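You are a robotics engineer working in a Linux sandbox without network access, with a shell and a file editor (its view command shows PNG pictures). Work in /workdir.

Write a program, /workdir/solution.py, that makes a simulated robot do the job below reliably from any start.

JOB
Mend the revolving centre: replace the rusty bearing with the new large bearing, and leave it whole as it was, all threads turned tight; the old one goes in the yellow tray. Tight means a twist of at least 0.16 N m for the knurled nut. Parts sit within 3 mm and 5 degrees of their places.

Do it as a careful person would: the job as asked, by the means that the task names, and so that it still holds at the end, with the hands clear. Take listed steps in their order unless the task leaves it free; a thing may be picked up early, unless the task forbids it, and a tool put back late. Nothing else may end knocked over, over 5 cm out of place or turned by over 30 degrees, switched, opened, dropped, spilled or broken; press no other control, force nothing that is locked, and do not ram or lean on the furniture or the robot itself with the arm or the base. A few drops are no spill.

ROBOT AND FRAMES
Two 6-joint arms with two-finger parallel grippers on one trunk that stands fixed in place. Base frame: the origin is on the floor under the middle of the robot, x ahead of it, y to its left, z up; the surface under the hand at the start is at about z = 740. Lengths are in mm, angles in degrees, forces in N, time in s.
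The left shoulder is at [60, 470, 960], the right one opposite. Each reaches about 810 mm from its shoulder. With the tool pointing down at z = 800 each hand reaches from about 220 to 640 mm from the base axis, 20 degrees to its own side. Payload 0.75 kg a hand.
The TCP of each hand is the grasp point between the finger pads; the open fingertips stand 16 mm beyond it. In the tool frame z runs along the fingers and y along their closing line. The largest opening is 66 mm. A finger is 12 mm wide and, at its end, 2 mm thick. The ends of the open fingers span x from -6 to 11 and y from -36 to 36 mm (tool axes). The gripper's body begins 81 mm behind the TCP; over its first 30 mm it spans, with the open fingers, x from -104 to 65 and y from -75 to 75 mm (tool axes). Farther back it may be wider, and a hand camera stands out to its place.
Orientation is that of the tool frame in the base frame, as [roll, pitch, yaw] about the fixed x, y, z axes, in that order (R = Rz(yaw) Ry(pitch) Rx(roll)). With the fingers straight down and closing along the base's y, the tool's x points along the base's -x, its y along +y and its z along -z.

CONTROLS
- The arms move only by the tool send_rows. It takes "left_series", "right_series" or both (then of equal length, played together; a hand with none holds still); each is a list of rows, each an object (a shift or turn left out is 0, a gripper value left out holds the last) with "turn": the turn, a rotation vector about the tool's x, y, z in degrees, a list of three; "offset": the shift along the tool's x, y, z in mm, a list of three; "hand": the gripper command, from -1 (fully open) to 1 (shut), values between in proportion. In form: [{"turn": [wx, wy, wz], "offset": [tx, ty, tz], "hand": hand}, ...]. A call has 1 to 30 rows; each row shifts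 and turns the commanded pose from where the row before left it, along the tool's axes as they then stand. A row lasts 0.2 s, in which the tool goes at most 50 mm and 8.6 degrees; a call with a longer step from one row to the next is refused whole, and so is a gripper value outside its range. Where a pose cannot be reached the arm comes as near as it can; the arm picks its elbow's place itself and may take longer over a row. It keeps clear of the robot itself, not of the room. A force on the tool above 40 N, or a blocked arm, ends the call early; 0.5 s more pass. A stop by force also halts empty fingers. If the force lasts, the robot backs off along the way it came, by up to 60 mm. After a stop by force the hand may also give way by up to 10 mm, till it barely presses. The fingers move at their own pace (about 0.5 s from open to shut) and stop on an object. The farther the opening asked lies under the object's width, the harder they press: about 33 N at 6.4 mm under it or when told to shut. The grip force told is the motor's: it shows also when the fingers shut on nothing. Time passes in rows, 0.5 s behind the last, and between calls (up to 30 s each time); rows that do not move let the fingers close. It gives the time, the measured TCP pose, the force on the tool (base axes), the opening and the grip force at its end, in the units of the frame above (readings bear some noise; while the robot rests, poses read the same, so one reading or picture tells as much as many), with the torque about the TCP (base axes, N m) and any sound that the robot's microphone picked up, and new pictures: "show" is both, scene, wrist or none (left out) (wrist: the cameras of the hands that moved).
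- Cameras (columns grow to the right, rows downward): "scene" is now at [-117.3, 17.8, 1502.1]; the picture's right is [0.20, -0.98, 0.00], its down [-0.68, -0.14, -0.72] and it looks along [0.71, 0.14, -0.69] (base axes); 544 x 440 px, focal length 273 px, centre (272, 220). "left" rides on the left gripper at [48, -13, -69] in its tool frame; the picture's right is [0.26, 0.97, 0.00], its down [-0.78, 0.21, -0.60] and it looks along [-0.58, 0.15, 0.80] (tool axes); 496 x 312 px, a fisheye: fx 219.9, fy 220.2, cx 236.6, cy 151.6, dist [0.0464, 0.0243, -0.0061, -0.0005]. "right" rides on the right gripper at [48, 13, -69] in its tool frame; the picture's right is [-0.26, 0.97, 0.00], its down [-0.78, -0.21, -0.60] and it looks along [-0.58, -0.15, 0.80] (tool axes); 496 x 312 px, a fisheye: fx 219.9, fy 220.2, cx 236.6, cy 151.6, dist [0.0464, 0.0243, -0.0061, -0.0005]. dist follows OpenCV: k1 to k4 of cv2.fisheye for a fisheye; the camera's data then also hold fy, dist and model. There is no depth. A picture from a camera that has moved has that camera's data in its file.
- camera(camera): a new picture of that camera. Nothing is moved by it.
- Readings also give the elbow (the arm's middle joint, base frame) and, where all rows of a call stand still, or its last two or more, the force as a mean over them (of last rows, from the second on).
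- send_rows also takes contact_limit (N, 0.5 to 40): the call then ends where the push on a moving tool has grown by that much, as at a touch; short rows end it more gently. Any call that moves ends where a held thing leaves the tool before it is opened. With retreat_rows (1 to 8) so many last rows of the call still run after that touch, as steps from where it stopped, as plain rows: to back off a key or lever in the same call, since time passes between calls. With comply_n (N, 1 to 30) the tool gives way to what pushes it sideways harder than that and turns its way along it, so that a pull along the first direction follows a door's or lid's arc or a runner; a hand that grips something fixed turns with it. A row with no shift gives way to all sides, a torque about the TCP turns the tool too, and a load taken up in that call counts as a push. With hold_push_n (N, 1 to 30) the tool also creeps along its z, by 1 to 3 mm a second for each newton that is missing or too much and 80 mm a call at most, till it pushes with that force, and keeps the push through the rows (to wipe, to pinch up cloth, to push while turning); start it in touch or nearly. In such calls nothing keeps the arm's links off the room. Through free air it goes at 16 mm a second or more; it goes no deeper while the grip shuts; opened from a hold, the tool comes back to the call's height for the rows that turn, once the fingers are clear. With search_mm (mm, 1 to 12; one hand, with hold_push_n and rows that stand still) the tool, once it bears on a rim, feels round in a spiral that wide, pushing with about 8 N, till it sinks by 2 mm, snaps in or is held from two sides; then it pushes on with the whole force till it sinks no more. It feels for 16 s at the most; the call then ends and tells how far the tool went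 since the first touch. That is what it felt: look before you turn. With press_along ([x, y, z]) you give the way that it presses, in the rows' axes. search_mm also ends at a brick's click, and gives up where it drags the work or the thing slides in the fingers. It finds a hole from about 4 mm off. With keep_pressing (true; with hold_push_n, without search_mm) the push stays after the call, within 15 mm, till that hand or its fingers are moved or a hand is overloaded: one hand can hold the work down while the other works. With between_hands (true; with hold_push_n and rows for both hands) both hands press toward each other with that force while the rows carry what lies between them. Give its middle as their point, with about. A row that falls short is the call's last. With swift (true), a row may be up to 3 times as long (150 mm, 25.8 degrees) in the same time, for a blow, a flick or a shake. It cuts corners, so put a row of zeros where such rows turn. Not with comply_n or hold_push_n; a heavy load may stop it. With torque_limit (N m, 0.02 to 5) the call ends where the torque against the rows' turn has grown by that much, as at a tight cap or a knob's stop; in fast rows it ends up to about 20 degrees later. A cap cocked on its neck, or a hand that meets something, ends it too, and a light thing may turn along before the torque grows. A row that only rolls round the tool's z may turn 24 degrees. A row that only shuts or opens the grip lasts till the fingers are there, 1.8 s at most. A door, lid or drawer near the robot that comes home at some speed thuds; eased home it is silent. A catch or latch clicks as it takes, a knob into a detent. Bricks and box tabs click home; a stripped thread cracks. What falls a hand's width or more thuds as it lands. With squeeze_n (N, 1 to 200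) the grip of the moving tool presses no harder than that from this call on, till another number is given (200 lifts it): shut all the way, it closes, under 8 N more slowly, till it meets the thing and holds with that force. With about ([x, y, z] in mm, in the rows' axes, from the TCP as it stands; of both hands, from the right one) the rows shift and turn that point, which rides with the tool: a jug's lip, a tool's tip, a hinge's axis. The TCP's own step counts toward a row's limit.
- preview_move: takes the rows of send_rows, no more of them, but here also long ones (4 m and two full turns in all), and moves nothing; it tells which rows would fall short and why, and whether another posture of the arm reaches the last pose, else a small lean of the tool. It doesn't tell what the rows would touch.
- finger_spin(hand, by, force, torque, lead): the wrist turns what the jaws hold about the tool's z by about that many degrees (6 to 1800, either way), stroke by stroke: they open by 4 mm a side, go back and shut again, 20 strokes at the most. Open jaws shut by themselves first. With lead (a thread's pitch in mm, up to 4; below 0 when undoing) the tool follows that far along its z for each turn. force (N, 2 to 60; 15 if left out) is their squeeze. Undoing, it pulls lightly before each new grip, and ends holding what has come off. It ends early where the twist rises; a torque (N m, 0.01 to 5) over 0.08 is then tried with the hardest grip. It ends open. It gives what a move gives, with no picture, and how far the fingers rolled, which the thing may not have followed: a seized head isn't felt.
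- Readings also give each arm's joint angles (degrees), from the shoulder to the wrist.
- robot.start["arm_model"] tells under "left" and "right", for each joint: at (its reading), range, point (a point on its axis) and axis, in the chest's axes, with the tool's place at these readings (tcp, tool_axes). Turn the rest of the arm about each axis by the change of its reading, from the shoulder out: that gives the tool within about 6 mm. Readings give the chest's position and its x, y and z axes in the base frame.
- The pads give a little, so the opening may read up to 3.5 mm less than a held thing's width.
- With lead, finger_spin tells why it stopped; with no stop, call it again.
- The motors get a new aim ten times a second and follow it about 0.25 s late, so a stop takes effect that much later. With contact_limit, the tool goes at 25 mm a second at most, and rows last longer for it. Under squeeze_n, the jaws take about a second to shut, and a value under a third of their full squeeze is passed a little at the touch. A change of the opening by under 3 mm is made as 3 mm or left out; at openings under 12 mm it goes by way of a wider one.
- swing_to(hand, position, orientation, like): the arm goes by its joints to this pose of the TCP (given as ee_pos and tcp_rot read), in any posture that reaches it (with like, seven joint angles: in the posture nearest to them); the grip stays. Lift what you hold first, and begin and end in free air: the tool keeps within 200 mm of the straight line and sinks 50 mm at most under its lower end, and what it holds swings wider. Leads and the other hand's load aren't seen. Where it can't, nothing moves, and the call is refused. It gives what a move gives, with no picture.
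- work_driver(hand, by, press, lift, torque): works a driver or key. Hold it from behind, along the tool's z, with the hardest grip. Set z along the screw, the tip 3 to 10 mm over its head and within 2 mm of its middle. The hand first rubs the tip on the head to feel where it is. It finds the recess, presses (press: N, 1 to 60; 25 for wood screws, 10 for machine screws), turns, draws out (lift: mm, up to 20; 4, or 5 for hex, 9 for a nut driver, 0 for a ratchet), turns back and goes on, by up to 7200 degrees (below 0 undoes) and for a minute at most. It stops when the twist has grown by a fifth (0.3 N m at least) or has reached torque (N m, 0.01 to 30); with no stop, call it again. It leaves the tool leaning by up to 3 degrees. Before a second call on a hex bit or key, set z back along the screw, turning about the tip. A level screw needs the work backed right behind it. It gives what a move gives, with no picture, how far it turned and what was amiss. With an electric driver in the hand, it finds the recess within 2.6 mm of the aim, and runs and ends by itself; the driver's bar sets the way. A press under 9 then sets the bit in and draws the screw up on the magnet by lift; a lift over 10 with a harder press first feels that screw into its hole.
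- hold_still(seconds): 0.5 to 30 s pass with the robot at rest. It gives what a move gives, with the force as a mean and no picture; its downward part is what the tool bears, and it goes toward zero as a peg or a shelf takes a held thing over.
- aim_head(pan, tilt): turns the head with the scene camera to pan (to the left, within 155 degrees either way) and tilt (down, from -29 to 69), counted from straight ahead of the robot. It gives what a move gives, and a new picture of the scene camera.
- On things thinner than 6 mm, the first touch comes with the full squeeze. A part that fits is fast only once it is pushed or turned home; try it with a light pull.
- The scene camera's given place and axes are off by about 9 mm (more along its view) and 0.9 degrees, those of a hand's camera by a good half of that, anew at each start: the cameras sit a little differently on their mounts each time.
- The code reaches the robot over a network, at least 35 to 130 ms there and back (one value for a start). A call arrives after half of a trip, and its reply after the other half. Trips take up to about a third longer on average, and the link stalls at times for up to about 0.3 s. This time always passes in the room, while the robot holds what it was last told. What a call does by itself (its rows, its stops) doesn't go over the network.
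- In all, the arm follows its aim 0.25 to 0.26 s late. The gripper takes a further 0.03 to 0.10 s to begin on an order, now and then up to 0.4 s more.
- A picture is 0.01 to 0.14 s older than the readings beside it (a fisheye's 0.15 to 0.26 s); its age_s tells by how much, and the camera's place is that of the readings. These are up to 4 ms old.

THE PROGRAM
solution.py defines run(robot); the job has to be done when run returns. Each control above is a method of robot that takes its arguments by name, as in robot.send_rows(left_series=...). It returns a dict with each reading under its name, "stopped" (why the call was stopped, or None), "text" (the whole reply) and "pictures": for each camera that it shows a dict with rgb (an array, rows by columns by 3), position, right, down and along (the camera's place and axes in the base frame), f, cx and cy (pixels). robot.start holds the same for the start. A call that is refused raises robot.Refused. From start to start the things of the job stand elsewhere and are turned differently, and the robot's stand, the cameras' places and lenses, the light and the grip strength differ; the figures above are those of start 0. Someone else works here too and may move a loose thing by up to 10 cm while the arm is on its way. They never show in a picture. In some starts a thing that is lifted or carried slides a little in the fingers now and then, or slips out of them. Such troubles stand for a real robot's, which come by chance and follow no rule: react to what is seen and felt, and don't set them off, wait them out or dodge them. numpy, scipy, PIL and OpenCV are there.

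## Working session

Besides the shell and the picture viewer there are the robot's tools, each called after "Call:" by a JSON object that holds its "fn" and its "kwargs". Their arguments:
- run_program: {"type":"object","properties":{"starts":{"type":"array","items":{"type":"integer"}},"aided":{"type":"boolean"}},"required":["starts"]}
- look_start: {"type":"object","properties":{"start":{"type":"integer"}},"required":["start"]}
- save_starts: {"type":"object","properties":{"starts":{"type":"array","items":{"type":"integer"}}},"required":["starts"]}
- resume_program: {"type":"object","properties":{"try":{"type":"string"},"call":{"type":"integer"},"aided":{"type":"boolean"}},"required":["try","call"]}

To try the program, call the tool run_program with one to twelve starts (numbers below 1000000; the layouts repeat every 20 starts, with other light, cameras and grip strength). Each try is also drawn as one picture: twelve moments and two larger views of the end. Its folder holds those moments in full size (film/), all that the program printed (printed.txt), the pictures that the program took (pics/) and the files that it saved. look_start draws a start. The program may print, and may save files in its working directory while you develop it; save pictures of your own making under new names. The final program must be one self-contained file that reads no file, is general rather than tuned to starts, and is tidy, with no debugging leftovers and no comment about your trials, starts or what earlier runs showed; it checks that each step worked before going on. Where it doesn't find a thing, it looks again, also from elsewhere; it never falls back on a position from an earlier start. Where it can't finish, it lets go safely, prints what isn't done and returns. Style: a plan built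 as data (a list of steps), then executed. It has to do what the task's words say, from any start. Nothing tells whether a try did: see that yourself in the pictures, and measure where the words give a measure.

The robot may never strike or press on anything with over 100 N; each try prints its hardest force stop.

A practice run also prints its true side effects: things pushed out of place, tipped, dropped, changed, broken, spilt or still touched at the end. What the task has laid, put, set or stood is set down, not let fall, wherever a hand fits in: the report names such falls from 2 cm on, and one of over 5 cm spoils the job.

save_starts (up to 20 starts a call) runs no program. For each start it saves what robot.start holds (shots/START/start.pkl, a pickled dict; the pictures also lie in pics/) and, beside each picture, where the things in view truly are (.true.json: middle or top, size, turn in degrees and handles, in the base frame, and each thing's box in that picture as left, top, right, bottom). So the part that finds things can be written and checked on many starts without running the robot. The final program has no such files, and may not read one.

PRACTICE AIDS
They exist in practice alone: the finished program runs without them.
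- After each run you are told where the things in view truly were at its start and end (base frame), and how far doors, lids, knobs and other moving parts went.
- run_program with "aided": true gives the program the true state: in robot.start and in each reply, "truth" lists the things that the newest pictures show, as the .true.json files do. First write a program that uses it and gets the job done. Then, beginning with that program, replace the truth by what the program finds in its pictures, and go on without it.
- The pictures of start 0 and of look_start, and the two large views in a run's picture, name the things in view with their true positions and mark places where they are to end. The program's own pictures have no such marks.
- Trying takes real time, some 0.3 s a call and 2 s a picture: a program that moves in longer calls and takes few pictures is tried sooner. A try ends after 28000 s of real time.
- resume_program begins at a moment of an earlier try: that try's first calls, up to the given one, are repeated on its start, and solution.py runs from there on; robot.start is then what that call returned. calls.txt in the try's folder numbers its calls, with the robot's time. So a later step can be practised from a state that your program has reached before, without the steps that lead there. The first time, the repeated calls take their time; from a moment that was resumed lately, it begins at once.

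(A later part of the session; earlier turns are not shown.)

```bash
cd /workdir; cat dev/core.py
```

```text
import itertools

import cv2
import numpy as np
from scipy.spatial import ConvexHull
from scipy.spatial.transform import Rotation

UP = np.array([0.0, 0.0, 1.0])


class Trouble(Exception):
    """A step did not work."""


# ---------------------------------------------------------------- geometry

def turn(vector):
    """Rotation matrix of a rotation vector in degrees."""
    return cv2.Rodrigues(np.radians(np.asarray(vector, float)))[0]


def turn_of(matrix):
    return Rotation.from_matrix(matrix).as_rotvec(degrees=True)


def pose(position=(0, 0, 0), axes=None):
    result = np.eye(4)
    result[:3, 3] = position
    if axes is not None:
        result[:3, :3] = axes
    return result


def inverse(frame):
    return pose(-frame[:3, :3].T @ frame[:3, 3], frame[:3, :3].T)


def apply(frame, points):
    return np.asarray(points, float) @ frame[:3, :3].T + frame[:3, 3]


def nudge(step):
    """Frame of a six-vector: shift in mm, then turn in degrees."""
    return pose(step[:3], turn(step[3:6]))


def step_of(frame):
    return np.r_[frame[:3, 3], turn_of(frame[:3, :3])]


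def gap(goal, now):
    """Shift and turn from one pose to another, in the axes they are given in."""
    return np.r_[goal[:3, 3] - now[:3, 3], turn_of(goal[:3, :3] @ now[:3, :3].T)]


def shifted(frame, by):
    return pose(frame[:3, 3] + by, frame[:3, :3])


def slope(function, at, size=1e-3):
    base = function(at)
    return base, np.array([(function(at + size * e) - base) / size for e in np.eye(len(at))]).T


def hand_axes(heading, lean=0.0):
    """Fingers down, the camera looking towards heading, the tips leaning that way."""
    return turn([0, 0, heading]) @ turn([0, -lean, 0]) @ np.diag([-1.0, 1.0, -1.0])


def eased(move, pace):
    """Shares of a move, one a row, that begin and end slowly."""
    count = int(np.ceil(1.3 * max(np.linalg.norm(move[:3]) / pace, np.linalg.norm(move[3:]) / 6.5, 0.1)))
    shares = (np.arange(count) + 1) / count
    return shares - 0.6 * np.sin(2 * np.pi * shares) / (2 * np.pi)


def elevation(vector):
    return np.degrees(np.arctan2(vector[2], np.hypot(vector[0], vector[1])))


# ---------------------------------------------------------------- pictures

class Picture:
    def __init__(self, data):
        self.rgb = data["rgb"]
        self.smooth = cv2.GaussianBlur(self.rgb.astype(np.float32), (0, 0), 0.7)
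        self.focal = np.array([data["f"], data.get("fy", data["f"])])
        self.centre = np.array([data["cx"], data["cy"]])
        self.dist = data.get("dist")
        self.size = np.array(self.rgb.shape[1::-1])
        axes = np.c_[data["right"], data["down"], data["along"]]
        self.frame = pose(data["position"], Rotation.from_matrix(axes).as_matrix())

    def _stretch(self, angle):
        k, s = self.dist, angle * angle
        return 1 + s * (k[0] + s * (k[1] + s * (k[2] + s * k[3])))

    def project(self, points):
        """Pixels of points given in the camera's frame."""
        if self.dist is None:
            return points[..., :2] / np.maximum(points[..., 2:], 1) * self.focal + self.centre
        off = np.hypot(points[..., 0], points[..., 1]) + 1e-9
        angle = np.minimum(np.arctan2(off, points[..., 2]), 1.6)
        scale = angle * self._stretch(angle) / off
        return points[..., :2] * scale[..., None] * self.focal + self.centre

    def rays(self, pixels):
        flat = (np.asarray(pixels, float) - self.centre) / self.focal
        off = np.hypot(flat[..., 0], flat[..., 1]) + 1e-9
        angle = np.arctan(off) if self.dist is None else off
        for _ in range(0 if self.dist is None else 10):
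            angle = off / self._stretch(angle)
        return np.concatenate([flat * (np.sin(angle) / off)[..., None], np.cos(angle)[..., None]], -1)

    def inside(self, pixels, margin=4):
        framed = np.all((pixels > margin) & (pixels < self.size - 1 - margin), -1)
        if self.dist is None:
            return framed
        return framed & (np.linalg.norm(pixels - self.centre, axis=-1) < 245)

    def sample(self, pixels, image=None):
        x, y = pixels[..., 0].astype(np.float32), pixels[..., 1].astype(np.float32)
        return cv2.remap(self.smooth if image is None else image, x, y, cv2.INTER_LINEAR,
                         borderMode=cv2.BORDER_REPLICATE)


# ---------------------------------------------------------------- edge models

ANY, BLUE, DARK = 0, 1, 2


def segment(start, end, count, kind=ANY):
    """Edge samples as rows of point, direction and kind."""
    start, end = np.array(start, float), np.array(end, float)
    share = ((np.arange(count) + 0.5) / count)[:, None]
    along = np.tile((end - start) / np.linalg.norm(end - start), (count, 1))
    return np.c_[start + share * (end - start), along, np.full(count, kind)]


def circle(radius, height, count, kind=ANY):
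    angle = (np.arange(count) + 0.5) * 2 * np.pi / count
    x, y, zero = np.cos(angle), np.sin(angle), np.zeros(count)
    return np.c_[radius * x, radius * y, zero + height, -y, x, zero, zero + kind]


def limbs(low, high, eye, count):
    """The two outlines of a cylinder or cone between two (radius, height) points."""
    taper = (high[0] - low[0]) / (high[1] - low[1])
    cosine = (low[0] + taper * (eye[2] - low[1])) / (np.hypot(eye[0], eye[1]) + 1e-9)
    if abs(cosine) > 0.95:
        return np.zeros((0, 7))
    edges = []
    for side in (1, -1):
        angle = np.arctan2(eye[1], eye[0]) + side * np.arccos(cosine)
        out = np.array([np.cos(angle), np.sin(angle)])
        edges.append(segment(np.r_[low[0] * out, low[1]], np.r_[high[0] * out, high[1]], count))
    return np.vstack(edges)


class Turned:
    """A body of revolution: its outer profile as (radius, height) from the foot up, and its bore."""

    def __init__(self, profile, bore=0.0, rings=(), outlined=True):
        self.profile = np.array(profile, float)
        self.bore = bore
        self.rings = rings
        self.outlined = outlined
        self.radius = self.profile[:, 0].max()
        self.height = self.profile[-1, 1]

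    def edges(self, eye):
        found = [np.zeros((0, 7))]
        for radius, height in self.rings:
            found.append(circle(radius, height, int(12 + 2.2 * radius)))
        for low, high in zip(self.profile[:-1], self.profile[1:]):
            if self.outlined and high[1] - low[1] > 3:
                found.append(limbs(low, high, eye, int((high[1] - low[1]) / 2.5)))
        return np.vstack(found)

    def hides(self, points, eye, grow):
        levels = self.profile[:, 1] + 1e-6 * np.arange(len(self.profile))
        heights = np.linspace(levels[0] - grow, levels[-1] + grow, int(levels[-1] - levels[0]) + 3)
        radii = np.interp(heights, levels, self.profile[:, 0]) + grow
        ray = eye - points
        rise = np.where(np.abs(ray[:, 2]) < 1e-3, 1e-3, ray[:, 2])
        share = (heights - points[:, 2:]) / rise[:, None]
        off = np.hypot(points[:, :1] + share * ray[:, :1], points[:, 1:2] + share * ray[:, 1:2])
        hit = ((off < radii) & (off > self.bore - grow) & (share > 0) & (share < 1)).any(1)
        share = -(points[:, :2] * ray[:, :2]).sum(1) / ((ray[:, :2] ** 2).sum(1) + 1e-9)
        near = points + np.clip(share, 0, 1)[:, None] * ray
        wall = np.interp(near[:, 2], heights, radii, left=-1, right=-1)
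        return hit | ((np.hypot(near[:, 0], near[:, 1]) < wall) & (share > 0) & (share < 1))


class Plate:
    """The stand's blue plate with its four bolts and its label."""
    HALF = (40.2, 60.2)
    TOP = 11.1

    def edges(self, eye):
        found = []
        for out in np.array([[1, 0], [0, 1], [-1, 0], [0, -1]]):
            side = np.array([-out[1], out[0]])
            half, length = np.abs(out) @ self.HALF, np.abs(side) @ self.HALF - 4
            facing = eye[:2] @ out > half
            height = 1.2 if facing else 8.8
            edge = segment(np.r_[out * half - side * length, height],
                           np.r_[out * half + side * length, height], int(0.7 * length), BLUE)
            if out[0] == -1:
                edge = edge[np.abs(np.abs(edge[:, 1]) - 40.5) > 4.5]
                if facing:
                    edge[np.abs(edge[:, 1]) < 40, 2] = 8.3
            found.append(edge)
        angle = np.radians(60 * np.arange(7))
        for bolt in np.array([[1, 1], [1, -1], [-1, 1], [-1, -1]]) * [26.2, 46.5]:
            corners = bolt + 5.78 * np.c_[np.cos(angle), np.sin(angle)]
            for a, b in zip(corners[:-1], corners[1:]):
                middle = (a + b) / 2
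                height = self.TOP if (eye[:2] - middle) @ (middle - bolt) > 0 else 14.4
                found.append(segment(np.r_[b, height], np.r_[a, height], 3, BLUE))
        return np.vstack(found)

    def hides(self, points, eye, grow):
        return np.zeros(len(points), bool)


class Fingers:
    """Both fingers at one opening, in the tool's frame."""
    TIP = 16.0
    BLADE = ConvexHull([(-1.2, 0, 16), (8.6, 0, 16), (8.6, 2.2, 16), (-1.2, 2.2, 16), (-29, 7.5, -60),
                        (20, 5.6, -40), (20, 27, -40), (-29, 27, -60), (15, 8, -64)]).equations
    KNUCKLE = ConvexHull([(x, y, z) for y in (6, 36) for x, z in
                          ((20, -39), (26.5, -45), (28, -51), (25, -58), (25, -81), (-20, -81))]).equations

    def __init__(self, opening):
        self.half = opening / 2

    def edges(self, eye):
        found = []
        for side in (1, -1):
            for start, end, count in (((7.5, 0, 16), (0, 0, 16), 10),
                                      ((-1.85, 0.23, 14), (-19.2, 5, -34), 36),
                                      ((13.73, 13.5, -10), (8.95, 3.1, 14), 24)):
                ends = (np.array([start, end]) + [0, self.half, 0]) * [1, side, 1]
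                found.append(segment(*ends[::side], count, DARK))
        return np.vstack(found)

    def hides(self, points, eye, grow):
        hit = np.zeros(len(points), bool)
        for side in (1, -1):
            start = points * [1, side, 1] - [0, self.half, 0]
            ray = eye * [1, side, 1] - [0, self.half, 0] - start
            for faces in (self.BLADE, self.KNUCKLE):
                outside = start @ faces[:, :3].T + faces[:, 3] - grow
                closing = ray @ faces[:, :3].T
                share = -outside / np.where(np.abs(closing) < 1e-9, 1e-9, closing)
                enter = np.maximum(np.where(closing < 0, share, 0).max(1), 0)
                hit |= enter < np.minimum(np.where(closing >= 0, share, 1).min(1), 1)
        return hit


# ---------------------------------------------------------------- fitting models to a picture

class Fit:
    """Moves a group of bodies as one until their edges lie on those of a picture.

    bodies are (shape, frame in the group); screens are (shape, frame in the camera) that hide them.
    """

    def __init__(self, picture, bodies, screens=()):
        self.picture, self.bodies, self.screens = picture, bodies, screens

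    def visible(self, frame):
        eye = inverse(frame)[:3, 3]
        found = []
        for shape, place in self.bodies:
            edges = shape.edges(apply(inverse(place), eye))
            if isinstance(shape, Turned):
                edges = edges[~shape.hides(edges[:, :3], apply(inverse(place), eye), -0.35)]
            edges[:, :3], edges[:, 3:6] = apply(place, edges[:, :3]), edges[:, 3:6] @ place[:3, :3].T
            for other, spot in self.bodies:
                if other is not shape and len(edges):
                    back = inverse(spot)
                    grow = 1.2 if isinstance(shape, Plate) else -0.2
                    edges = edges[~other.hides(apply(back, edges[:, :3]), apply(back, eye), grow)]
            found.append(edges)
        edges = np.vstack(found)
        points = apply(frame, edges[:, :3])
        seen = self.picture.inside(self.picture.project(points))
        for shape, place in self.screens:
            back = inverse(place)
            seen &= ~shape.hides(apply(back, points), back[:3, 3], 1.0)
        return edges[seen]

    def pixels(self, frame, edges):
        spots = self.picture.project(apply(frame, edges[:, :3]))
        along = self.picture.project(apply(frame, edges[:, :3] + 0.3 * edges[:, 3:6])) - spots
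        along /= np.linalg.norm(along, axis=1)[:, None] + 1e-9
        return spots, along

    def contrast(self, spots, along, kinds, reach):
        """Edge strength across each sample, by half pixels."""
        across = along[:, ::-1] * [-1, 1]
        steps = np.arange(-reach - 1.5, reach + 1.6, 0.5)
        line = spots[:, None] + steps[None, :, None] * across[:, None]
        colour = sum(self.picture.sample(line + side * along[:, None]) for side in (-1, 0, 1)) / 3
        change = (colour[:, 4:] + colour[:, 3:-1] - colour[:, 1:-3] - colour[:, :-4]) / 3
        strength = np.select([kinds[:, None] == BLUE, kinds[:, None] == DARK],
                             [change[..., 0] - change[..., 2], change.mean(2)],
                             0.6 * np.linalg.norm(change, axis=2))
        return steps[2:-2], np.maximum(strength, 0), across

    def match(self, frame, edges, reach):
        spots, along = self.pixels(frame, edges)
        steps, strength, across = self.contrast(spots, along, edges[:, 6], reach)
        middle = strength[:, 1:-1]
        peak = (middle >= strength[:, :-2]) & (middle > strength[:, 2:])
        merit = peak * np.sqrt(middle) * np.exp(-0.5 * (steps[1:-1] / (0.7 * reach)) ** 2)
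        rows, best = np.arange(len(edges)), merit.argmax(1) + 1
        a, b, c = (strength[rows, best + k] for k in (-1, 0, 1))
        offset = steps[best] + 0.25 * np.clip((a - c) / np.minimum(a - 2 * b + c, -1e-6), -1, 1)
        weight = np.clip((b - 1.5) / 6, 0, 1) * (merit.max(1) > 0)
        return spots + offset[:, None] * across, across, weight

    def refine(self, prior, spread, step, reaches):
        """Step from the prior pose, its information, and the weight and share of matched samples."""
        stiffness = np.linalg.inv(spread)
        for reach in reaches:
            edges = self.visible(prior @ nudge(step))
            if len(edges) < 12:
                return step, np.zeros((6, 6)), 0.0, 0.0
            targets, across, weight = self.match(prior @ nudge(step), edges, reach)

            def miss(x):
                spots = self.picture.project(apply(prior @ nudge(x), edges[:, :3]))
                return ((spots - targets) * across).sum(1)

            error, jacobian = slope(miss, step)
            for _ in range(4):
                trust = weight / (1 + (error / (0.25 * reach + 0.2)) ** 2) ** 2 / max(1, reach / 3) ** 2
                information = jacobian.T @ (jacobian * trust[:, None])
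                change = np.linalg.solve(information + stiffness,
                                         jacobian.T @ (trust * error) + stiffness @ step)
                step, error = step - change, error - jacobian @ change
        close = np.exp(-0.5 * (error / 0.8) ** 2)
        return step, information, float((close * weight).sum()), float((close * np.sqrt(weight)).mean())
< truncated lines 347-420 >
...:
        self.robot, self.side = robot, side
        start = robot.start
        model = start["arm_model"][side]
        chest = np.array(start["chest position"])
        self.home = np.array(model["at"])[JOINTS]
        self.limits = np.array(model["range"])[JOINTS]
        self.limits[4, 0] = 0  # the wrist never passes through its straight posture
        self.points = np.array(model["point"])[JOINTS] + chest
        self.axes = np.array(model["axis"])[JOINTS]
        self.axes /= np.linalg.norm(self.axes, axis=1)[:, None]
        self.tool = pose(model["tcp"] + chest, Rotation.from_matrix(np.array(model["tool_axes"]).T).as_matrix())
        self.read(start)
        self.mount = inverse(self.nominal(self.joints)) @ Picture(start["pictures"][side]).frame
        self.expect(stand)
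        self.sag = np.array([0.0, -1.05, -0.8, -0.05, 0.3, 0.0])
        self.held, self.hold, self.lean, self.span = None, None, 0, 66.0
        self.aim_known = False
        self.aim = self.joints.copy()
        self.command = self.nominal(self.aim)
        self.seen_from = self.joints.copy()
        self.roll_sign = np.sign(self.axes[5] @ self.tool[:3, 2])
        self.wrist = apply(inverse(self.tool), self.points[4])
        links = np.diff(self.points[[1, 2, 4]], axis=0)
        self.length = np.linalg.norm(links, axis=1).sum()
        self.lowest = elevation(links[0]) - (self.limits[1, 1] - 2 - self.home[1])

    def expect(self, stand):
        """Begins to learn anew, from a rough frame of the stand."""
        self.stand, self.state, self.calibrated = stand, np.zeros(24), False
        self.spread = spread_of(16, 16, 7, 0.7, 0.7, 4, 1, 0.7, 0.7, 3, 3, 3, 6, 4, 5, 0.4, 0.4, 0.4, *[1] * 6)
        self.spread[LOCAL, LOCAL] = LOCAL_SPREAD

    # kinematics

    def nominal(self, joints, jacobian=False):
        frame, axes, points = np.eye(4), [], []
        for axis, point, angle in zip(self.axes, self.points, joints - self.home):
            axes.append(frame[:3, :3] @ axis)
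            points.append(frame[:3, :3] @ point + frame[:3, 3])
            rotation = turn(axis * angle)
            frame = frame @ pose(point - rotation @ point, rotation)
        frame = frame @ self.tool
        if not jacobian:
            return frame
        axes = np.array(axes)
        return frame, np.vstack([np.radians(np.cross(axes, frame[:3, 3] - points).T), axes.T])

    def actual(self, joints, state=None):
        state = self.state if state is None else state
        frame = self.nominal(joints + state[ZERO])
        return inverse(self.stand @ nudge(state[STAND])) @ frame @ nudge(state[LOCAL])

    def camera_in_tool(self, state=None):
        return nudge((self.state if state is None else state)[MOUNT]) @ self.mount

    def camera(self, state=None):
        return self.actual(self.joints, state) @ self.camera_in_tool(state)

    @property
    def where(self):
        return self.actual(self.joints)

    def solve_nominal(self, goal, joints):
        for _ in range(40):
            frame, jacobian = self.nominal(joints, True)
            error = gap(goal, frame)
            if np.abs(error).max() < 0.005:
                return joints
            change = np.linalg.solve(jacobian.T @ jacobian + 1e-5 * np.eye(6), jacobian.T @ error)
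            joints = joints + change * min(1, 15 / np.abs(change).max())
        return None

    def solve(self, goal, joints=None):
        """Joint readings at which the tool is truly at goal, or None."""
        joints = self.joints if joints is None else joints
        frame = self.stand @ nudge(self.state[STAND]) @ goal @ inverse(nudge(self.state[LOCAL]))
        joints = self.solve_nominal(frame, joints + self.state[ZERO])
        return None if joints is None else joints - self.state[ZERO]

    @property
    def shoulder(self):
        return apply(inverse(self.stand @ nudge(self.state[STAND])), self.points[1])

    @property
    def pivot(self):
        """The point of the tool that matters: the foot of what it holds, else the pads."""
        return self.hold[:3, 3] if self.held else np.array([0.0, 0.0, 10.0])

    def outward(self, place):
        way = place[:2] - self.shoulder[:2]
        return np.degrees(np.arctan2(way[1], way[0]))

    def stretch(self, goal):
        """The wrist's distance from the shoulder, and the most that elbow and shoulder allow."""
        way = apply(goal, self.wrist) - self.shoulder
        return np.linalg.norm(way), self.length * np.cos(np.radians(max(7, self.lowest - elevation(way))))

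    def lean_in(self, goal, about=None):
        """The goal, leant about a point towards the shoulder just as far as the arm's reach needs."""
        about = apply(goal, self.pivot) if about is None else about
        for _ in range(4):
            stretch, reach = self.stretch(goal)
            if stretch < reach + 0.05:
                break
            hand, arm = apply(goal, self.wrist) - about, self.shoulder - about
            near, far = np.linalg.norm(hand), np.linalg.norm(arm)
            wanted = np.arccos(np.clip((near ** 2 + far ** 2 - reach ** 2) / (2 * near * far), -1, 1))
            axis = np.cross(hand, arm)
            rotation = turn(axis / np.linalg.norm(axis) * np.degrees(np.arccos(hand @ arm / near / far) - wanted))
            goal = pose(about - rotation @ about, rotation) @ goal
        return goal

    def posture(self, goal):
        """Joint readings within their ranges for a goal that may lie far off."""
        goal = self.lean_in(goal)
        guess = np.array([self.outward(apply(goal, self.wrist)) * self.axes[0, 2], 30, 60, 0, 80, 0])
        rolled = self.actual(guess)[:3, :3].T @ goal[:3, 1]
        guess[5] = self.roll_sign * np.degrees(np.arctan2(-rolled[0], rolled[1]))
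        joints = self.solve(goal, guess)
        if joints is None or np.any(joints < self.limits[:, 0]) or np.any(joints > self.limits[:, 1]):
            raise Trouble("a pose is out of reach")
        return joints

    def at_ease(self, goal):
        """Whether the goal leaves every joint some play."""
        try:
            joints = self.posture(goal)
        except Trouble:
            return False
        return bool(np.all((joints > self.limits[:, 0] + PLAY) & (joints < self.limits[:, 1] - PLAY)))

    # readings

    def read(self, reply):
        side = self.side
        joints = np.array(reply[side + "_joint angles"])[JOINTS]
        axes = Rotation.from_euler("xyz", reply[side + "_tcp_rot"], degrees=True).as_matrix()
        frame, jacobian = self.nominal(joints, True)
        weight = np.array([8.0, 8, 8, 15, 15, 15])
        error, jacobian = gap(pose(reply[side + "_ee_pos"], axes), frame) * weight, jacobian * weight[:, None]
        self.joints = joints + np.linalg.solve(jacobian.T @ jacobian + 900 * np.eye(6), jacobian.T @ error)
        self.opening = reply[side + "_opening"]
        self.force = np.array(reply.get(side + "_mean force", reply[side + "_ft_force"]))
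        self.moment = np.array(reply[side + "_moment"])
        self.reply = reply
        return reply

    def rows(self, series, **options):
        return self.read(self.robot.send_rows(**{self.side + "_series": series}, **options))

    def picture(self):
        self.rows([{}])
        return Picture(self.robot.camera(camera=self.side)["pictures"][self.side])

    # learning from pictures

    def drift(self):
        """Lets the local rest fade with the way gone since the last picture."""
        way = np.linalg.norm((self.joints - self.seen_from) * [1, 1, 1, 1, 1, 0.4])
        self.seen_from = self.joints.copy()
        keep = np.exp(-way / 25 - 0.03)
        self.state[LOCAL] *= keep
        self.spread[LOCAL] *= keep
        self.spread[:, LOCAL] *= keep
        self.spread[LOCAL, LOCAL] += LOCAL_SPREAD * (1 - keep ** 2)

    def learn(self, predict, picture, bodies, screens, least):
        """Fits bodies whose pose in the camera follows from the state, and updates the state."""
        prior = predict(self.state)
        _, jacobian = slope(lambda state: step_of(inverse(prior) @ predict(state)), self.state)
        spread = jacobian @ self.spread @ jacobian.T + spread_of(0.1, 0.1, 0.1, 0.03, 0.03, 0.03)
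        fit = Fit(picture, bodies, screens)
        found = fit.solve(prior, spread, 6 if np.trace(spread[:3, :3]) > 9 else 0)
        if found.share < least:
            found = fit.solve(prior, 4 * spread, 6)
            self.spread[LOCAL, LOCAL] *= 4 if found.share >= least else 1
        found.good = found.share >= least and found.weight > 20
        FITS.append((fit, found))  #D
        if not found.good:
            return found
        noise = np.linalg.inv(0.5 * found.information + 1e-4 * np.eye(6))
        measured = found.step + np.linalg.solve(found.information + 1e-4 * np.eye(6),
                                                np.linalg.solve(spread, found.step))
        noise += spread_of(0.1, 0.1, 0.1, 0.03, 0.03, 0.03)
        state = self.state
        for _ in range(3):
            expected, jacobian = slope(lambda x: step_of(inverse(prior) @ predict(x)), state)
            gain = self.spread @ jacobian.T @ np.linalg.inv(jacobian @ self.spread @ jacobian.T + noise)
            state = self.state + gain @ (measured - expected - jacobian @ (self.state - state))
        self.state = state
        self.spread = self.spread - gain @ jacobian @ self.spread
        self.spread = (self.spread + self.spread.T) / 2
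        return found

    def unturn_stand(self):
        """Takes the turn about the spindle out of the stand's frame, and returns it."""
        angle = self.state[STAND][5]
        self.state[STAND][3:] = turn_of(turn(self.state[STAND][3:]) @ turn([0, 0, -angle]))
        return angle

    def finger_screen(self):
        return Fingers(self.opening), inverse(self.camera_in_tool())

    # moving

    def lead(self, joints):
        """How far the aim lies from the joints when their friction is at ease."""
        if not self.held or not self.held.weight:
            return self.sag
        lever = np.degrees(self.nominal(joints, True)[1][2]) / 1000
        return self.sag + self.held.weight * lever / STIFFNESS

    def send(self, aims, **options):
        series, reach = [], 3 if options.get("swift") else 1
        for aim in aims:
            move = step_of(inverse(self.command) @ self.nominal(aim))
            parts = int(max(np.linalg.norm(move[:3]) / 48, np.linalg.norm(move[3:]) / 8.4) / reach) + 1
            origin = self.command
            for part in range(1, parts + 1):
                frame = origin @ nudge(move * part / parts)
                row = step_of(inverse(self.command) @ frame)
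                series.append({"offset": row[:3].tolist(), "turn": row[3:].tolist()})
                self.command = frame
            self.aim = aim
        for first in range(0, len(series), 30):
            if self.rows(series[first:first + 30], **options)["stopped"]:
                self.forget_aim()
                return False
        return True

    def forget_aim(self):
        """After a stop the commanded pose is the measured one."""
        self.aim = self.joints + self.lead(self.joints)
        self.command = self.nominal(self.aim)
        self.aim_known = False
        say('    STOP', self.reply["stopped"], self.force.round(0))  #D

    def joints_at(self, poses):
        path = [self.joints]
        for goal in poses:
            path.append(self.solve(self.lean_in(goal), path[-1]))
            if path[-1] is None:
                raise Trouble("a pose is out of reach")
        return np.array(path[1:])

    def line(self, start, goal, pace):
        """Poses along a straight line."""
        move = gap(goal, start)
        return [pose(start[:3, 3] + share * move[:3], turn(share * move[3:]) @ start[:3, :3])
                for share in eased(move, pace)]

    def arc(self, start, goal, pace):
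        """Poses along the way on which all joints turn evenly."""
        first, last = self.posture(start), self.posture(goal)
        move = np.r_[gap(goal, start)[:3], np.abs(last - first).max(), 0, 0]
        return [self.actual(first + share * (last - first)) for share in eased(move, pace)]

    def follow(self, poses, shake=0.0, **options):
        """Goes through the poses, one a row, leading each joint by its sag and sliding friction."""
        path = self.joints_at(poses)
        heading = np.tanh(np.diff(np.vstack([self.joints, path]), axis=0) / 0.05)
        wave = np.cos(np.pi / 2 * np.arange(len(path)))[:, None]
        extra = shake * wave * SHAKE + (0.4 if shake else 0.7) * heading * BAND
        aims = [joints + self.lead(joints) + more for joints, more in zip(path, extra)]
        return self.send(aims + [aims[-1], path[-1] + self.lead(path[-1])], **options)

    def move(self, goal, pace=25.0, **options):
        return self.follow(self.line(self.where, goal, pace), **options)

    def settle(self, goal, within=1.0, upright=1.5, tries=4):
        """Comes to rest at goal by a dying wiggle that frees the joints from their friction."""
        for attempt in range(tries):
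            joints = self.joints_at([goal])[0]
            aim = joints + self.lead(joints)
            self.send([aim + 2.2 * SHAKE * (1 - row / 12) * np.cos(np.pi / 2 * row) for row in range(13)])
            self.sag = self.sag + np.clip(joints - self.joints, -0.7, 0.7) * (0.5 if attempt else 0.7)
            left = apply(goal, self.pivot) - apply(self.where, self.pivot)
            if np.hypot(*left[:2]) < within and abs(left[2]) < upright:
                break
        say('    settle', left, attempt + 1)  #D
        return left

    def ease(self):
        """Takes the push or pull off the tool."""
        self.send([self.joints + self.lead(self.joints)])

    def swing(self, goal):
        """Goes by the joints, after which the commanded pose is known exactly."""
        aim = self.posture(goal)
        aim = aim + self.lead(aim)
        frame = self.nominal(aim)
        self.read(self.robot.swing_to(
            hand=self.side, position=frame[:3, 3].tolist(), like=np.insert(aim, 2, 0).tolist(),
            orientation=Rotation.from_matrix(frame[:3, :3]).as_euler("xyz", degrees=True).tolist()))
        self.aim, self.command, self.aim_known = aim, frame, True

    def roll(self, angle, pace=24.0, **options):
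        """Turns the last joint alone, clockwise as seen from behind the tool."""
        count = max(1, int(np.ceil(abs(angle) / pace)))
        reply = self.rows([{"turn": [0, 0, angle / count]}] * count, **options)
        self.aim = self.aim + [0, 0, 0, 0, 0, angle * self.roll_sign]
        self.command = self.nominal(self.aim)
        if reply["stopped"]:
            self.forget_aim()
        return reply

    def open_to(self, width):
        self.span = width
        self.rows([{"hand": float(np.clip(1 - width / 33.3, -1, 1))}])

    def shut(self, **options):
        self.rows([{"hand": 1.0}], **options)
```

```bash
cd /workdir; sed -n 345,422p dev/core.py; cat dev/bench.py
```

```text
        close = np.exp(-0.5 * (error / 0.8) ** 2)
        return step, information, float((close * weight).sum()), float((close * np.sqrt(weight)).mean())

    def solve(self, prior, spread, tries=0):
        """Best fit from the prior and from further guesses scattered over its spread."""
        edges = self.visible(prior)
        if len(edges) < 12:
            return Found(prior, np.zeros(6), np.zeros((6, 6)), 0.0, 0.0)
        guesses = [np.zeros(6)]
        if tries:
            guesses += self.scatter(prior, spread, edges, tries)
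        results = [self.refine(prior, spread, guess, (6, 4, 3)) for guess in guesses]
        stiffness = np.linalg.inv(spread)
        step = max(results, key=lambda r: r[2] - 0.5 * r[0] @ stiffness @ r[0])[0]
        return Found(prior, *self.refine(prior, spread, step, (2.5, 2)))

    def scatter(self, prior, spread, edges, keep):
        """The steps out of many random ones whose edges lie best on the blurred picture's."""
        edges = edges[::len(edges) // 150 + 1]
        spots, along = self.pixels(prior, edges)
        across = along[:, ::-1] * [-1, 1]
        _, jacobian = slope(lambda x: self.picture.project(apply(prior @ nudge(x), edges[:, :3])).ravel(),
                            np.zeros(6))
        random = np.random.default_rng(0)
        root = np.linalg.cholesky(spread)
        steps = random.normal(size=(4000, 6)) @ root.T * 1.2
        for blur, shrink in ((2.5, 0.25), (1.5, 0.08), (1.0, 0)):
            image = cv2.GaussianBlur(self.picture.smooth, (0, 0), blur)
            moved = spots + (steps @ jacobian.T).reshape(len(steps), -1, 2)
            change = (self.picture.sample(moved + blur * across, image)
                      - self.picture.sample(moved - blur * across, image))
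            strength = np.select([edges[:, 6] == BLUE, edges[:, 6] == DARK],
                                 [change[..., 0] - change[..., 2], change.mean(2)],
                                 0.4 * np.linalg.norm(change, axis=2))
            order = np.argsort(-np.clip(strength, -25, 25).mean(1))
            if shrink:
                steps = np.repeat(steps[order[:40]], 50, 0)
                steps += random.normal(size=steps.shape) @ root.T * shrink
        chosen = []
        for index in order:
            if all(np.abs(jacobian @ (steps[index] - other)).max() > 3 for other in chosen):
                chosen.append(steps[index])
            if len(chosen) == keep:
                break
        return chosen


class Found:
    def __init__(self, prior, step, information, weight, share):
        self.frame = prior @ nudge(step)
        self.step, self.information, self.weight, self.share = step, information, weight, share


def spread_of(*sigmas):
    return np.diag(np.square(np.array(sigmas, float)))


# ---------------------------------------------------------------- one arm

JOINTS = [0, 1, 3, 4, 5, 6]
STAND, ZERO, MOUNT, LOCAL = slice(0, 6), slice(6, 12), slice(12, 18), slice(18, 24)
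STIFFNESS = np.array([7.0, 5.6, 3.7, 3.0, 3.0, 1.0])
BAND = np.array([0.35, 0.75, 0.55, 0.15, 0.25, 0.4])
SHAKE = np.array([0.35, 0.75, 0.6, 0.25, -0.45, 0.0])
PLAY = np.array([5, 1.5, 5, 20, 15, 8])
LOCAL_SPREAD = spread_of(0.4, 0.4, 0.6, 0.12, 0.12, 0.15)


class Arm:
    """Moves one arm to true poses in the stand's frame.

    A Kalman filter learns from pictures where the stand is, the joints' zero errors, the camera's
    mount and a small local rest. The joints' sag and friction are learnt from the readings.
    """

    def __init__(self, robot, side, stand):
        self.robot, self.side = robot, side
        start = robot.start


# ---------------------------------------------------------------- colours seen from above

# Colours relative to the table's: log of red over blue, of green over both, and of brightness.
TABLE = (0.0, 0.0, 0.0)
STEEL = (-0.27, -0.05, 0.12)
SHINE = (-0.12, -0.09, 0.18)
BRASS = (0.75, 0.23, 0.03)
BLACK = (-0.26, -0.06, -0.8)
RUST = (0.39, -0.07, -0.52)
DARK_SEAL = (-0.05, -0.07, -0.78)
RED_SEAL = (0.43, -0.31, -0.13)
BLUE_SEAL = (-1.0, -0.09, -0.18)
BLUE_PAINT = (-0.74, -0.02, -0.55)
HOLE = (-0.08, 0.0, -1.12)
WIDE_BRASS_HOLE = (0.45, 0.08, -1.15)
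NARROW_BRASS_HOLE = (0.97, 0.25, -1.15)


class PlanView:
    """A square of a level plane as a picture shows it, in colours relative to the table's."""

    def __init__(self, picture, camera, middle, half, level, cell, screens=()):
        self.cell = cell
        self.grid = np.asarray(middle[:2]) + self.offsets(half)
        points = apply(inverse(camera), np.dstack([self.grid, np.full(self.grid.shape[:2], level)]))
        pixels = picture.project(points)
        self.seen = picture.inside(pixels) & (points[..., 2] > 0)
        for shape, place in screens:
            back = inverse(place)
            hidden = shape.hides(apply(back, points[::3, ::3].reshape(-1, 3)), back[:3, 3], 2.0)
            hidden = hidden.reshape(points[::3, ::3].shape[:2]).astype(np.uint8)
            self.seen &= cv2.resize(hidden, self.seen.shape, interpolation=cv2.INTER_NEAREST) == 0
        red, green, blue = np.log(np.moveaxis(picture.sample(pixels), -1, 0) + 8)
        self.tone = np.dstack([red - blue, green - (red + blue) / 2, (red + green + blue) / 3])
        wooden = self.seen & (np.abs(self.tone - [0.3, 0.055, 4.5]) < [0.3, 0.05, 0.7]).all(-1)
        if wooden.any():
            self.tone -= np.median(self.tone[wooden], 0)
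        self.tone[..., 2] = np.maximum(self.tone[..., 2], -1.2)

    def offsets(self, half):
        steps = self.cell * np.arange(-int(half / self.cell), int(half / self.cell) + 1)
        return np.dstack(np.meshgrid(steps, steps, indexing="ij"))

    def unlike(self, colour):
        off = (((self.tone - colour) / [0.33, 0.17, 0.55]) ** 2).sum(-1)
        return np.where(self.seen, off / (1 + off), 0.6).astype(np.float32)

    def misfit(self, patches):
        """For each cell, how badly a pattern of (mask, colour) patches fits there, from 0 to 1."""
        return sum(cv2.filter2D(self.unlike(colour), -1, mask / mask.sum(), borderType=cv2.BORDER_REPLICATE)
                   for mask, colour in patches) / len(patches)

    def best(self, misfit):
        index = np.unravel_index(misfit.argmin(), misfit.shape)
        return float(misfit[index]), self.grid[index]

    def rings(self, paint):
        """Misfit of concentric (from, to, colour) rings."""
        off = np.linalg.norm(self.offsets(paint[-1][1]), axis=-1)
        return self.misfit([((off >= low) & (off <= high), colour) for low, high, colour in paint])

    def middle_misfit(self, paint):
        """Misfit of what shows of concentric rings round the middle."""
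        off = np.linalg.norm(self.grid - self.grid.mean((0, 1)), axis=-1)
        cells = [self.unlike(colour)[self.seen & (off >= low) & (off <= high)] for low, high, colour in paint]
        return np.r_[0.6, np.concatenate(cells)].mean()

    def plate(self, angles):
        """Misfit and frame of the blue plate with bare table round it, turned by one of the angles."""
        results = []
        for angle in angles:
            x, y = np.moveaxis(self.offsets(100) @ turn([0, 0, angle])[:2, :2], -1, 0)
            out = np.maximum(np.abs(x) - Plate.HALF[0], np.abs(y) - Plate.HALF[1])
            patches = [(out < 0, BLUE_PAINT), ((out > 0) & (out < 14), TABLE)]
            results.append((*self.best(self.misfit(patches)), angle))
        misfit, place, angle = min(results, key=lambda result: result[0])
        return misfit, level_frame(place, 0, angle)

    def blob(self, mask):
        """The places of the largest connected piece of a mask."""
        count, labels = cv2.connectedComponents((mask & self.seen).astype(np.uint8))
        if count < 2:
            return np.zeros((0, 2))
        return self.grid[labels == 1 + np.bincount(labels.ravel())[1:].argmax()]

    def tray(self):
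        """Frame of the yellow tray if all of it shows, else None."""
        places = self.blob((self.tone[..., 0] > 0.35) & (self.tone[..., 1] > 0.12))
        if len(places) * self.cell ** 2 < 7000:
            return None
        middle, size, angle = cv2.minAreaRect(places.astype(np.float32))
        if np.abs(np.sort(size) - np.sort(2 * TRAY_HALF)).max() > 22:
            return None
        return level_frame(middle, 0, angle + 90 * (size[1] > size[0]))

    def leaflet(self):
        """Frame at the middle of the leaflet's foot with x pointing behind it, or None."""
        places = self.blob((self.tone[..., 0] < -0.06) & (self.tone[..., 2] > 0.1))
        if len(places) * self.cell ** 2 < 10000:
            return None
        feet = []
        for angle in range(-44, 45, 2):
            local = places @ turn([0, 0, angle])[:2, :2]
            front = np.sort(local[:, 0])[10]
            along = local[local[:, 0] < front + 16, 1]
            feet.append((len(along), angle, [front, (along.min() + along.max()) / 2, 0]))
        _, angle, foot = max(feet)
        return level_frame(turn([0, 0, angle]) @ foot, 0, angle)


def level_frame(place, height, heading=0.0):
    return pose([place[0], place[1], height], turn([0, 0, heading]))


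# ---------------------------------------------------------------- the things of the job

class Part:
    """A ring of the centre.

    seat is the height of its foot on the spindle, entry a height just over its first close fit,
    tips the height of the fingertips over its foot, and paint the colours of its top.
    """

    def __init__(self, name, profile, bore, rings, seat, entry, tips, paint, weight=0.0):
        self.name, self.seat, self.entry, self.tips, self.weight = name, seat, entry, tips, weight
        self.shape = Turned(profile, bore, rings)
        self.outline = Turned(profile, outlined=False)
        self.radius, self.height = self.shape.radius, self.shape.height
        self.paint = paint + [(self.radius + 3, self.radius + 9, TABLE)]
        self.top = [ring for ring in paint if bore < ring[0] < profile[-1][0]]


def bearing(name, radius, height, bore, seal, seat, colours):
    radii = (bore, *seal, radius)
    rings = [(r, height) for r in radii] + [(bore, 0.3), (radius, 0.3)]
    paint = [(0, bore - 1.5, HOLE)] + [(a + 0.4, b - 0.4, c) for a, b, c in zip(radii, radii[1:], colours)]
    return Part(name, [(radius, 0), (radius, height)], bore, rings, seat, 125, 1, paint)


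RUSTY = bearing("rusty bearing", 17.5, 10, 8.6, (11.4, 15.1), 68, (RUST, DARK_SEAL, RUST))
LARGE = bearing("large bearing", 17.5, 10, 8.6, (11.4, 15.1), 68, (SHINE, RED_SEAL, SHINE))
SMALL = bearing("small bearing", 16, 9, 7.6, (10.1, 13.9), 92.6, (STEEL, BLUE_SEAL, STEEL))
SPACER = Part("brass spacer", [(11.5, 0), (11.5, 15)], 7.6, [(11.5, 0.3), (11.5, 15), (7.6, 15), (7.6, 0.3)],
              seat=77.8, entry=125, tips=3.5, paint=[(0, 6.5, WIDE_BRASS_HOLE), (8.2, 11, BRASS), (12.5, 14, TABLE)])
CONE = Part("cone head", [(27.1, 0), (27.1, 25.8), (14.3, 48)], 10.5,
            [(27.1, 0), (27.1, 25.8), (14.3, 48), (10.5, 48)], seat=65, entry=107, tips=10,
            paint=[(0, 6, HOLE), (6, 9.5, HOLE), (11, 14, STEEL), (16, 22, TABLE)], weight=4.3)
COLLAR = Part("flanged collar", [(10, 0), (10, 12), (13.5, 12), (13.5, 22)], 7.6,
              [(10, 0.3), (13.5, 12), (13.5, 22), (7.6, 22)],
              seat=101.5, entry=125, tips=14, paint=[(0, 6.5, HOLE), (8.2, 10.5, BLACK), (10.5, 13, BLACK)])
NUT = Part("knurled nut", [(13.85, 0), (13.85, 14)], 5.2, [(13.85, 0.5), (13.85, 14), (5.2, 14)],
           seat=123.5, entry=141, tips=2, paint=[(0, 4.2, NARROW_BRASS_HOLE), (5.8, 8, BRASS), (11, 13.2, BRASS)])

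BEARINGS = (RUSTY, LARGE, SMALL)

SPINDLE_TOP, THREAD_START = 138.0, 133.0
SPINDLE = Turned([(20, 11), (20, 46), (12, 46), (12, 68), (8.5, 68), (8.5, 92), (7.5, 93), (7.5, 119),
                  (5, 121), (5, SPINDLE_TOP)], outlined=False)
TRAY_HALF, TRAY_FLOOR, TRAY_RIM = np.array([65.0, 50.0]), 4.0, 25.0
TABLE_HEIGHT = 740.0


class Bench:
    """What stands where, in a frame with the base's axes on the table under the spindle.

    stack holds the heights of the parts on the spindle, places the spots of those on the table.
    """

    def __init__(self, picture):
        camera = shifted(picture.frame, -TABLE_HEIGHT * UP)
        misfit, plate = PlanView(picture, camera, (480, 0), 420, 9, 4).plate(range(-90, 90, 10))
        if misfit > 0.4:
            raise Trouble("the stand is not in sight")
        self.scores = [misfit]  #D
        angles = turn_of(plate[:3, :3])[2] + np.arange(-8, 9, 2)
        plate = PlanView(picture, camera, plate[:2, 3], 120, 9, 2).plate(angles)[1]
        self.frame = pose(plate[:3, 3] + TABLE_HEIGHT * UP)
        self.plate = pose(axes=plate[:3, :3])
        camera, middle = inverse(self.frame) @ picture.frame, np.array([420, 0]) - plate[:2, 3]
        self.tray = PlanView(picture, camera, middle, 480, 18, 3).tray()
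        if self.tray is None:
            raise Trouble("the tray is not in sight")
        view = PlanView(picture, camera, middle, 480, 0, 4)
        self.leaflet = view.leaflet()
        bare = cv2.medianBlur((view.unlike(TABLE) < 0.5).astype(np.uint8), 3)
        self.grid = view.grid
        self.room = view.cell * cv2.distanceTransform(np.pad(bare, 1), cv2.DIST_L2, 5)[1:-1, 1:-1]
        self.stack = {part: part.seat for part in (RUSTY, SPACER, SMALL, CONE, COLLAR, NUT)}
        self.places = {}
        redness = cv2.GaussianBlur(view.tone[..., 1], (0, 0), 1.5)
        aside = (cv2.dilate(self.room, np.ones((25, 25))) < 20) | (self.heights(self.grid, 5) > 0)
        self.places[LARGE] = view.best(redness + aside)[1]
        self.scores += [view.best(redness + aside)[0], view.best(redness + aside + (np.linalg.norm(self.grid - self.places[LARGE], axis=-1) < 40))[0]]  #D

    def heights(self, places, margin, skip=()):
        """Height of what stands within margin of each of the places."""
        def local(frame):
            return np.moveaxis((places - frame[:2, 3]) @ frame[:2, :2], -1, 0)

        def box(frame, half):
            x, y = np.abs(local(frame))
            return (x < half[0] + margin) & (y < half[1] + margin)

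        off = np.linalg.norm(places, axis=-1) - margin
        found = [15.0 * box(self.plate, Plate.HALF), 68.0 * (off < 20), SPINDLE_TOP * (off < 8)]
        found += [(foot + part.height) * (off < part.radius) for part, foot in self.stack.items()]
        found += [part.height * (np.linalg.norm(places - place, axis=-1) < part.radius + margin)
                  for part, place in self.places.items() if part not in skip]
        if "tray" not in skip:
            found.append(TRAY_RIM * box(self.tray, TRAY_HALF))
        if self.leaflet is not None:
            behind, along = local(self.leaflet)
            found.append(np.clip(1.8 * (behind + margin + 8), 0, 270) * (np.abs(along) < 225 + margin))
        return np.max(found, 0)

    def clears(self, points, margin, skip=()):
        heights = self.heights(points[..., :2], margin, skip)
        return bool(np.all((heights == 0) | (points[..., 2] > heights + margin / 2)))

    def room_near(self, place):
        return self.room[np.linalg.norm(self.grid - place, axis=-1) < 60].max(initial=0)

    def free_places(self, part, shoulder):
        """Bare spots with room for the part and the fingers, first those between stand and shoulder."""
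        places = self.grid[::4, ::4][self.room[::4, ::4] > part.radius + 30]
        places = places[self.heights(places, part.radius + 38, [part]) == 0]
        places = places[np.linalg.norm(places, axis=1) > 125]
        return places[np.argsort(np.linalg.norm(places - 0.2 * shoulder[:2], axis=1))]
```

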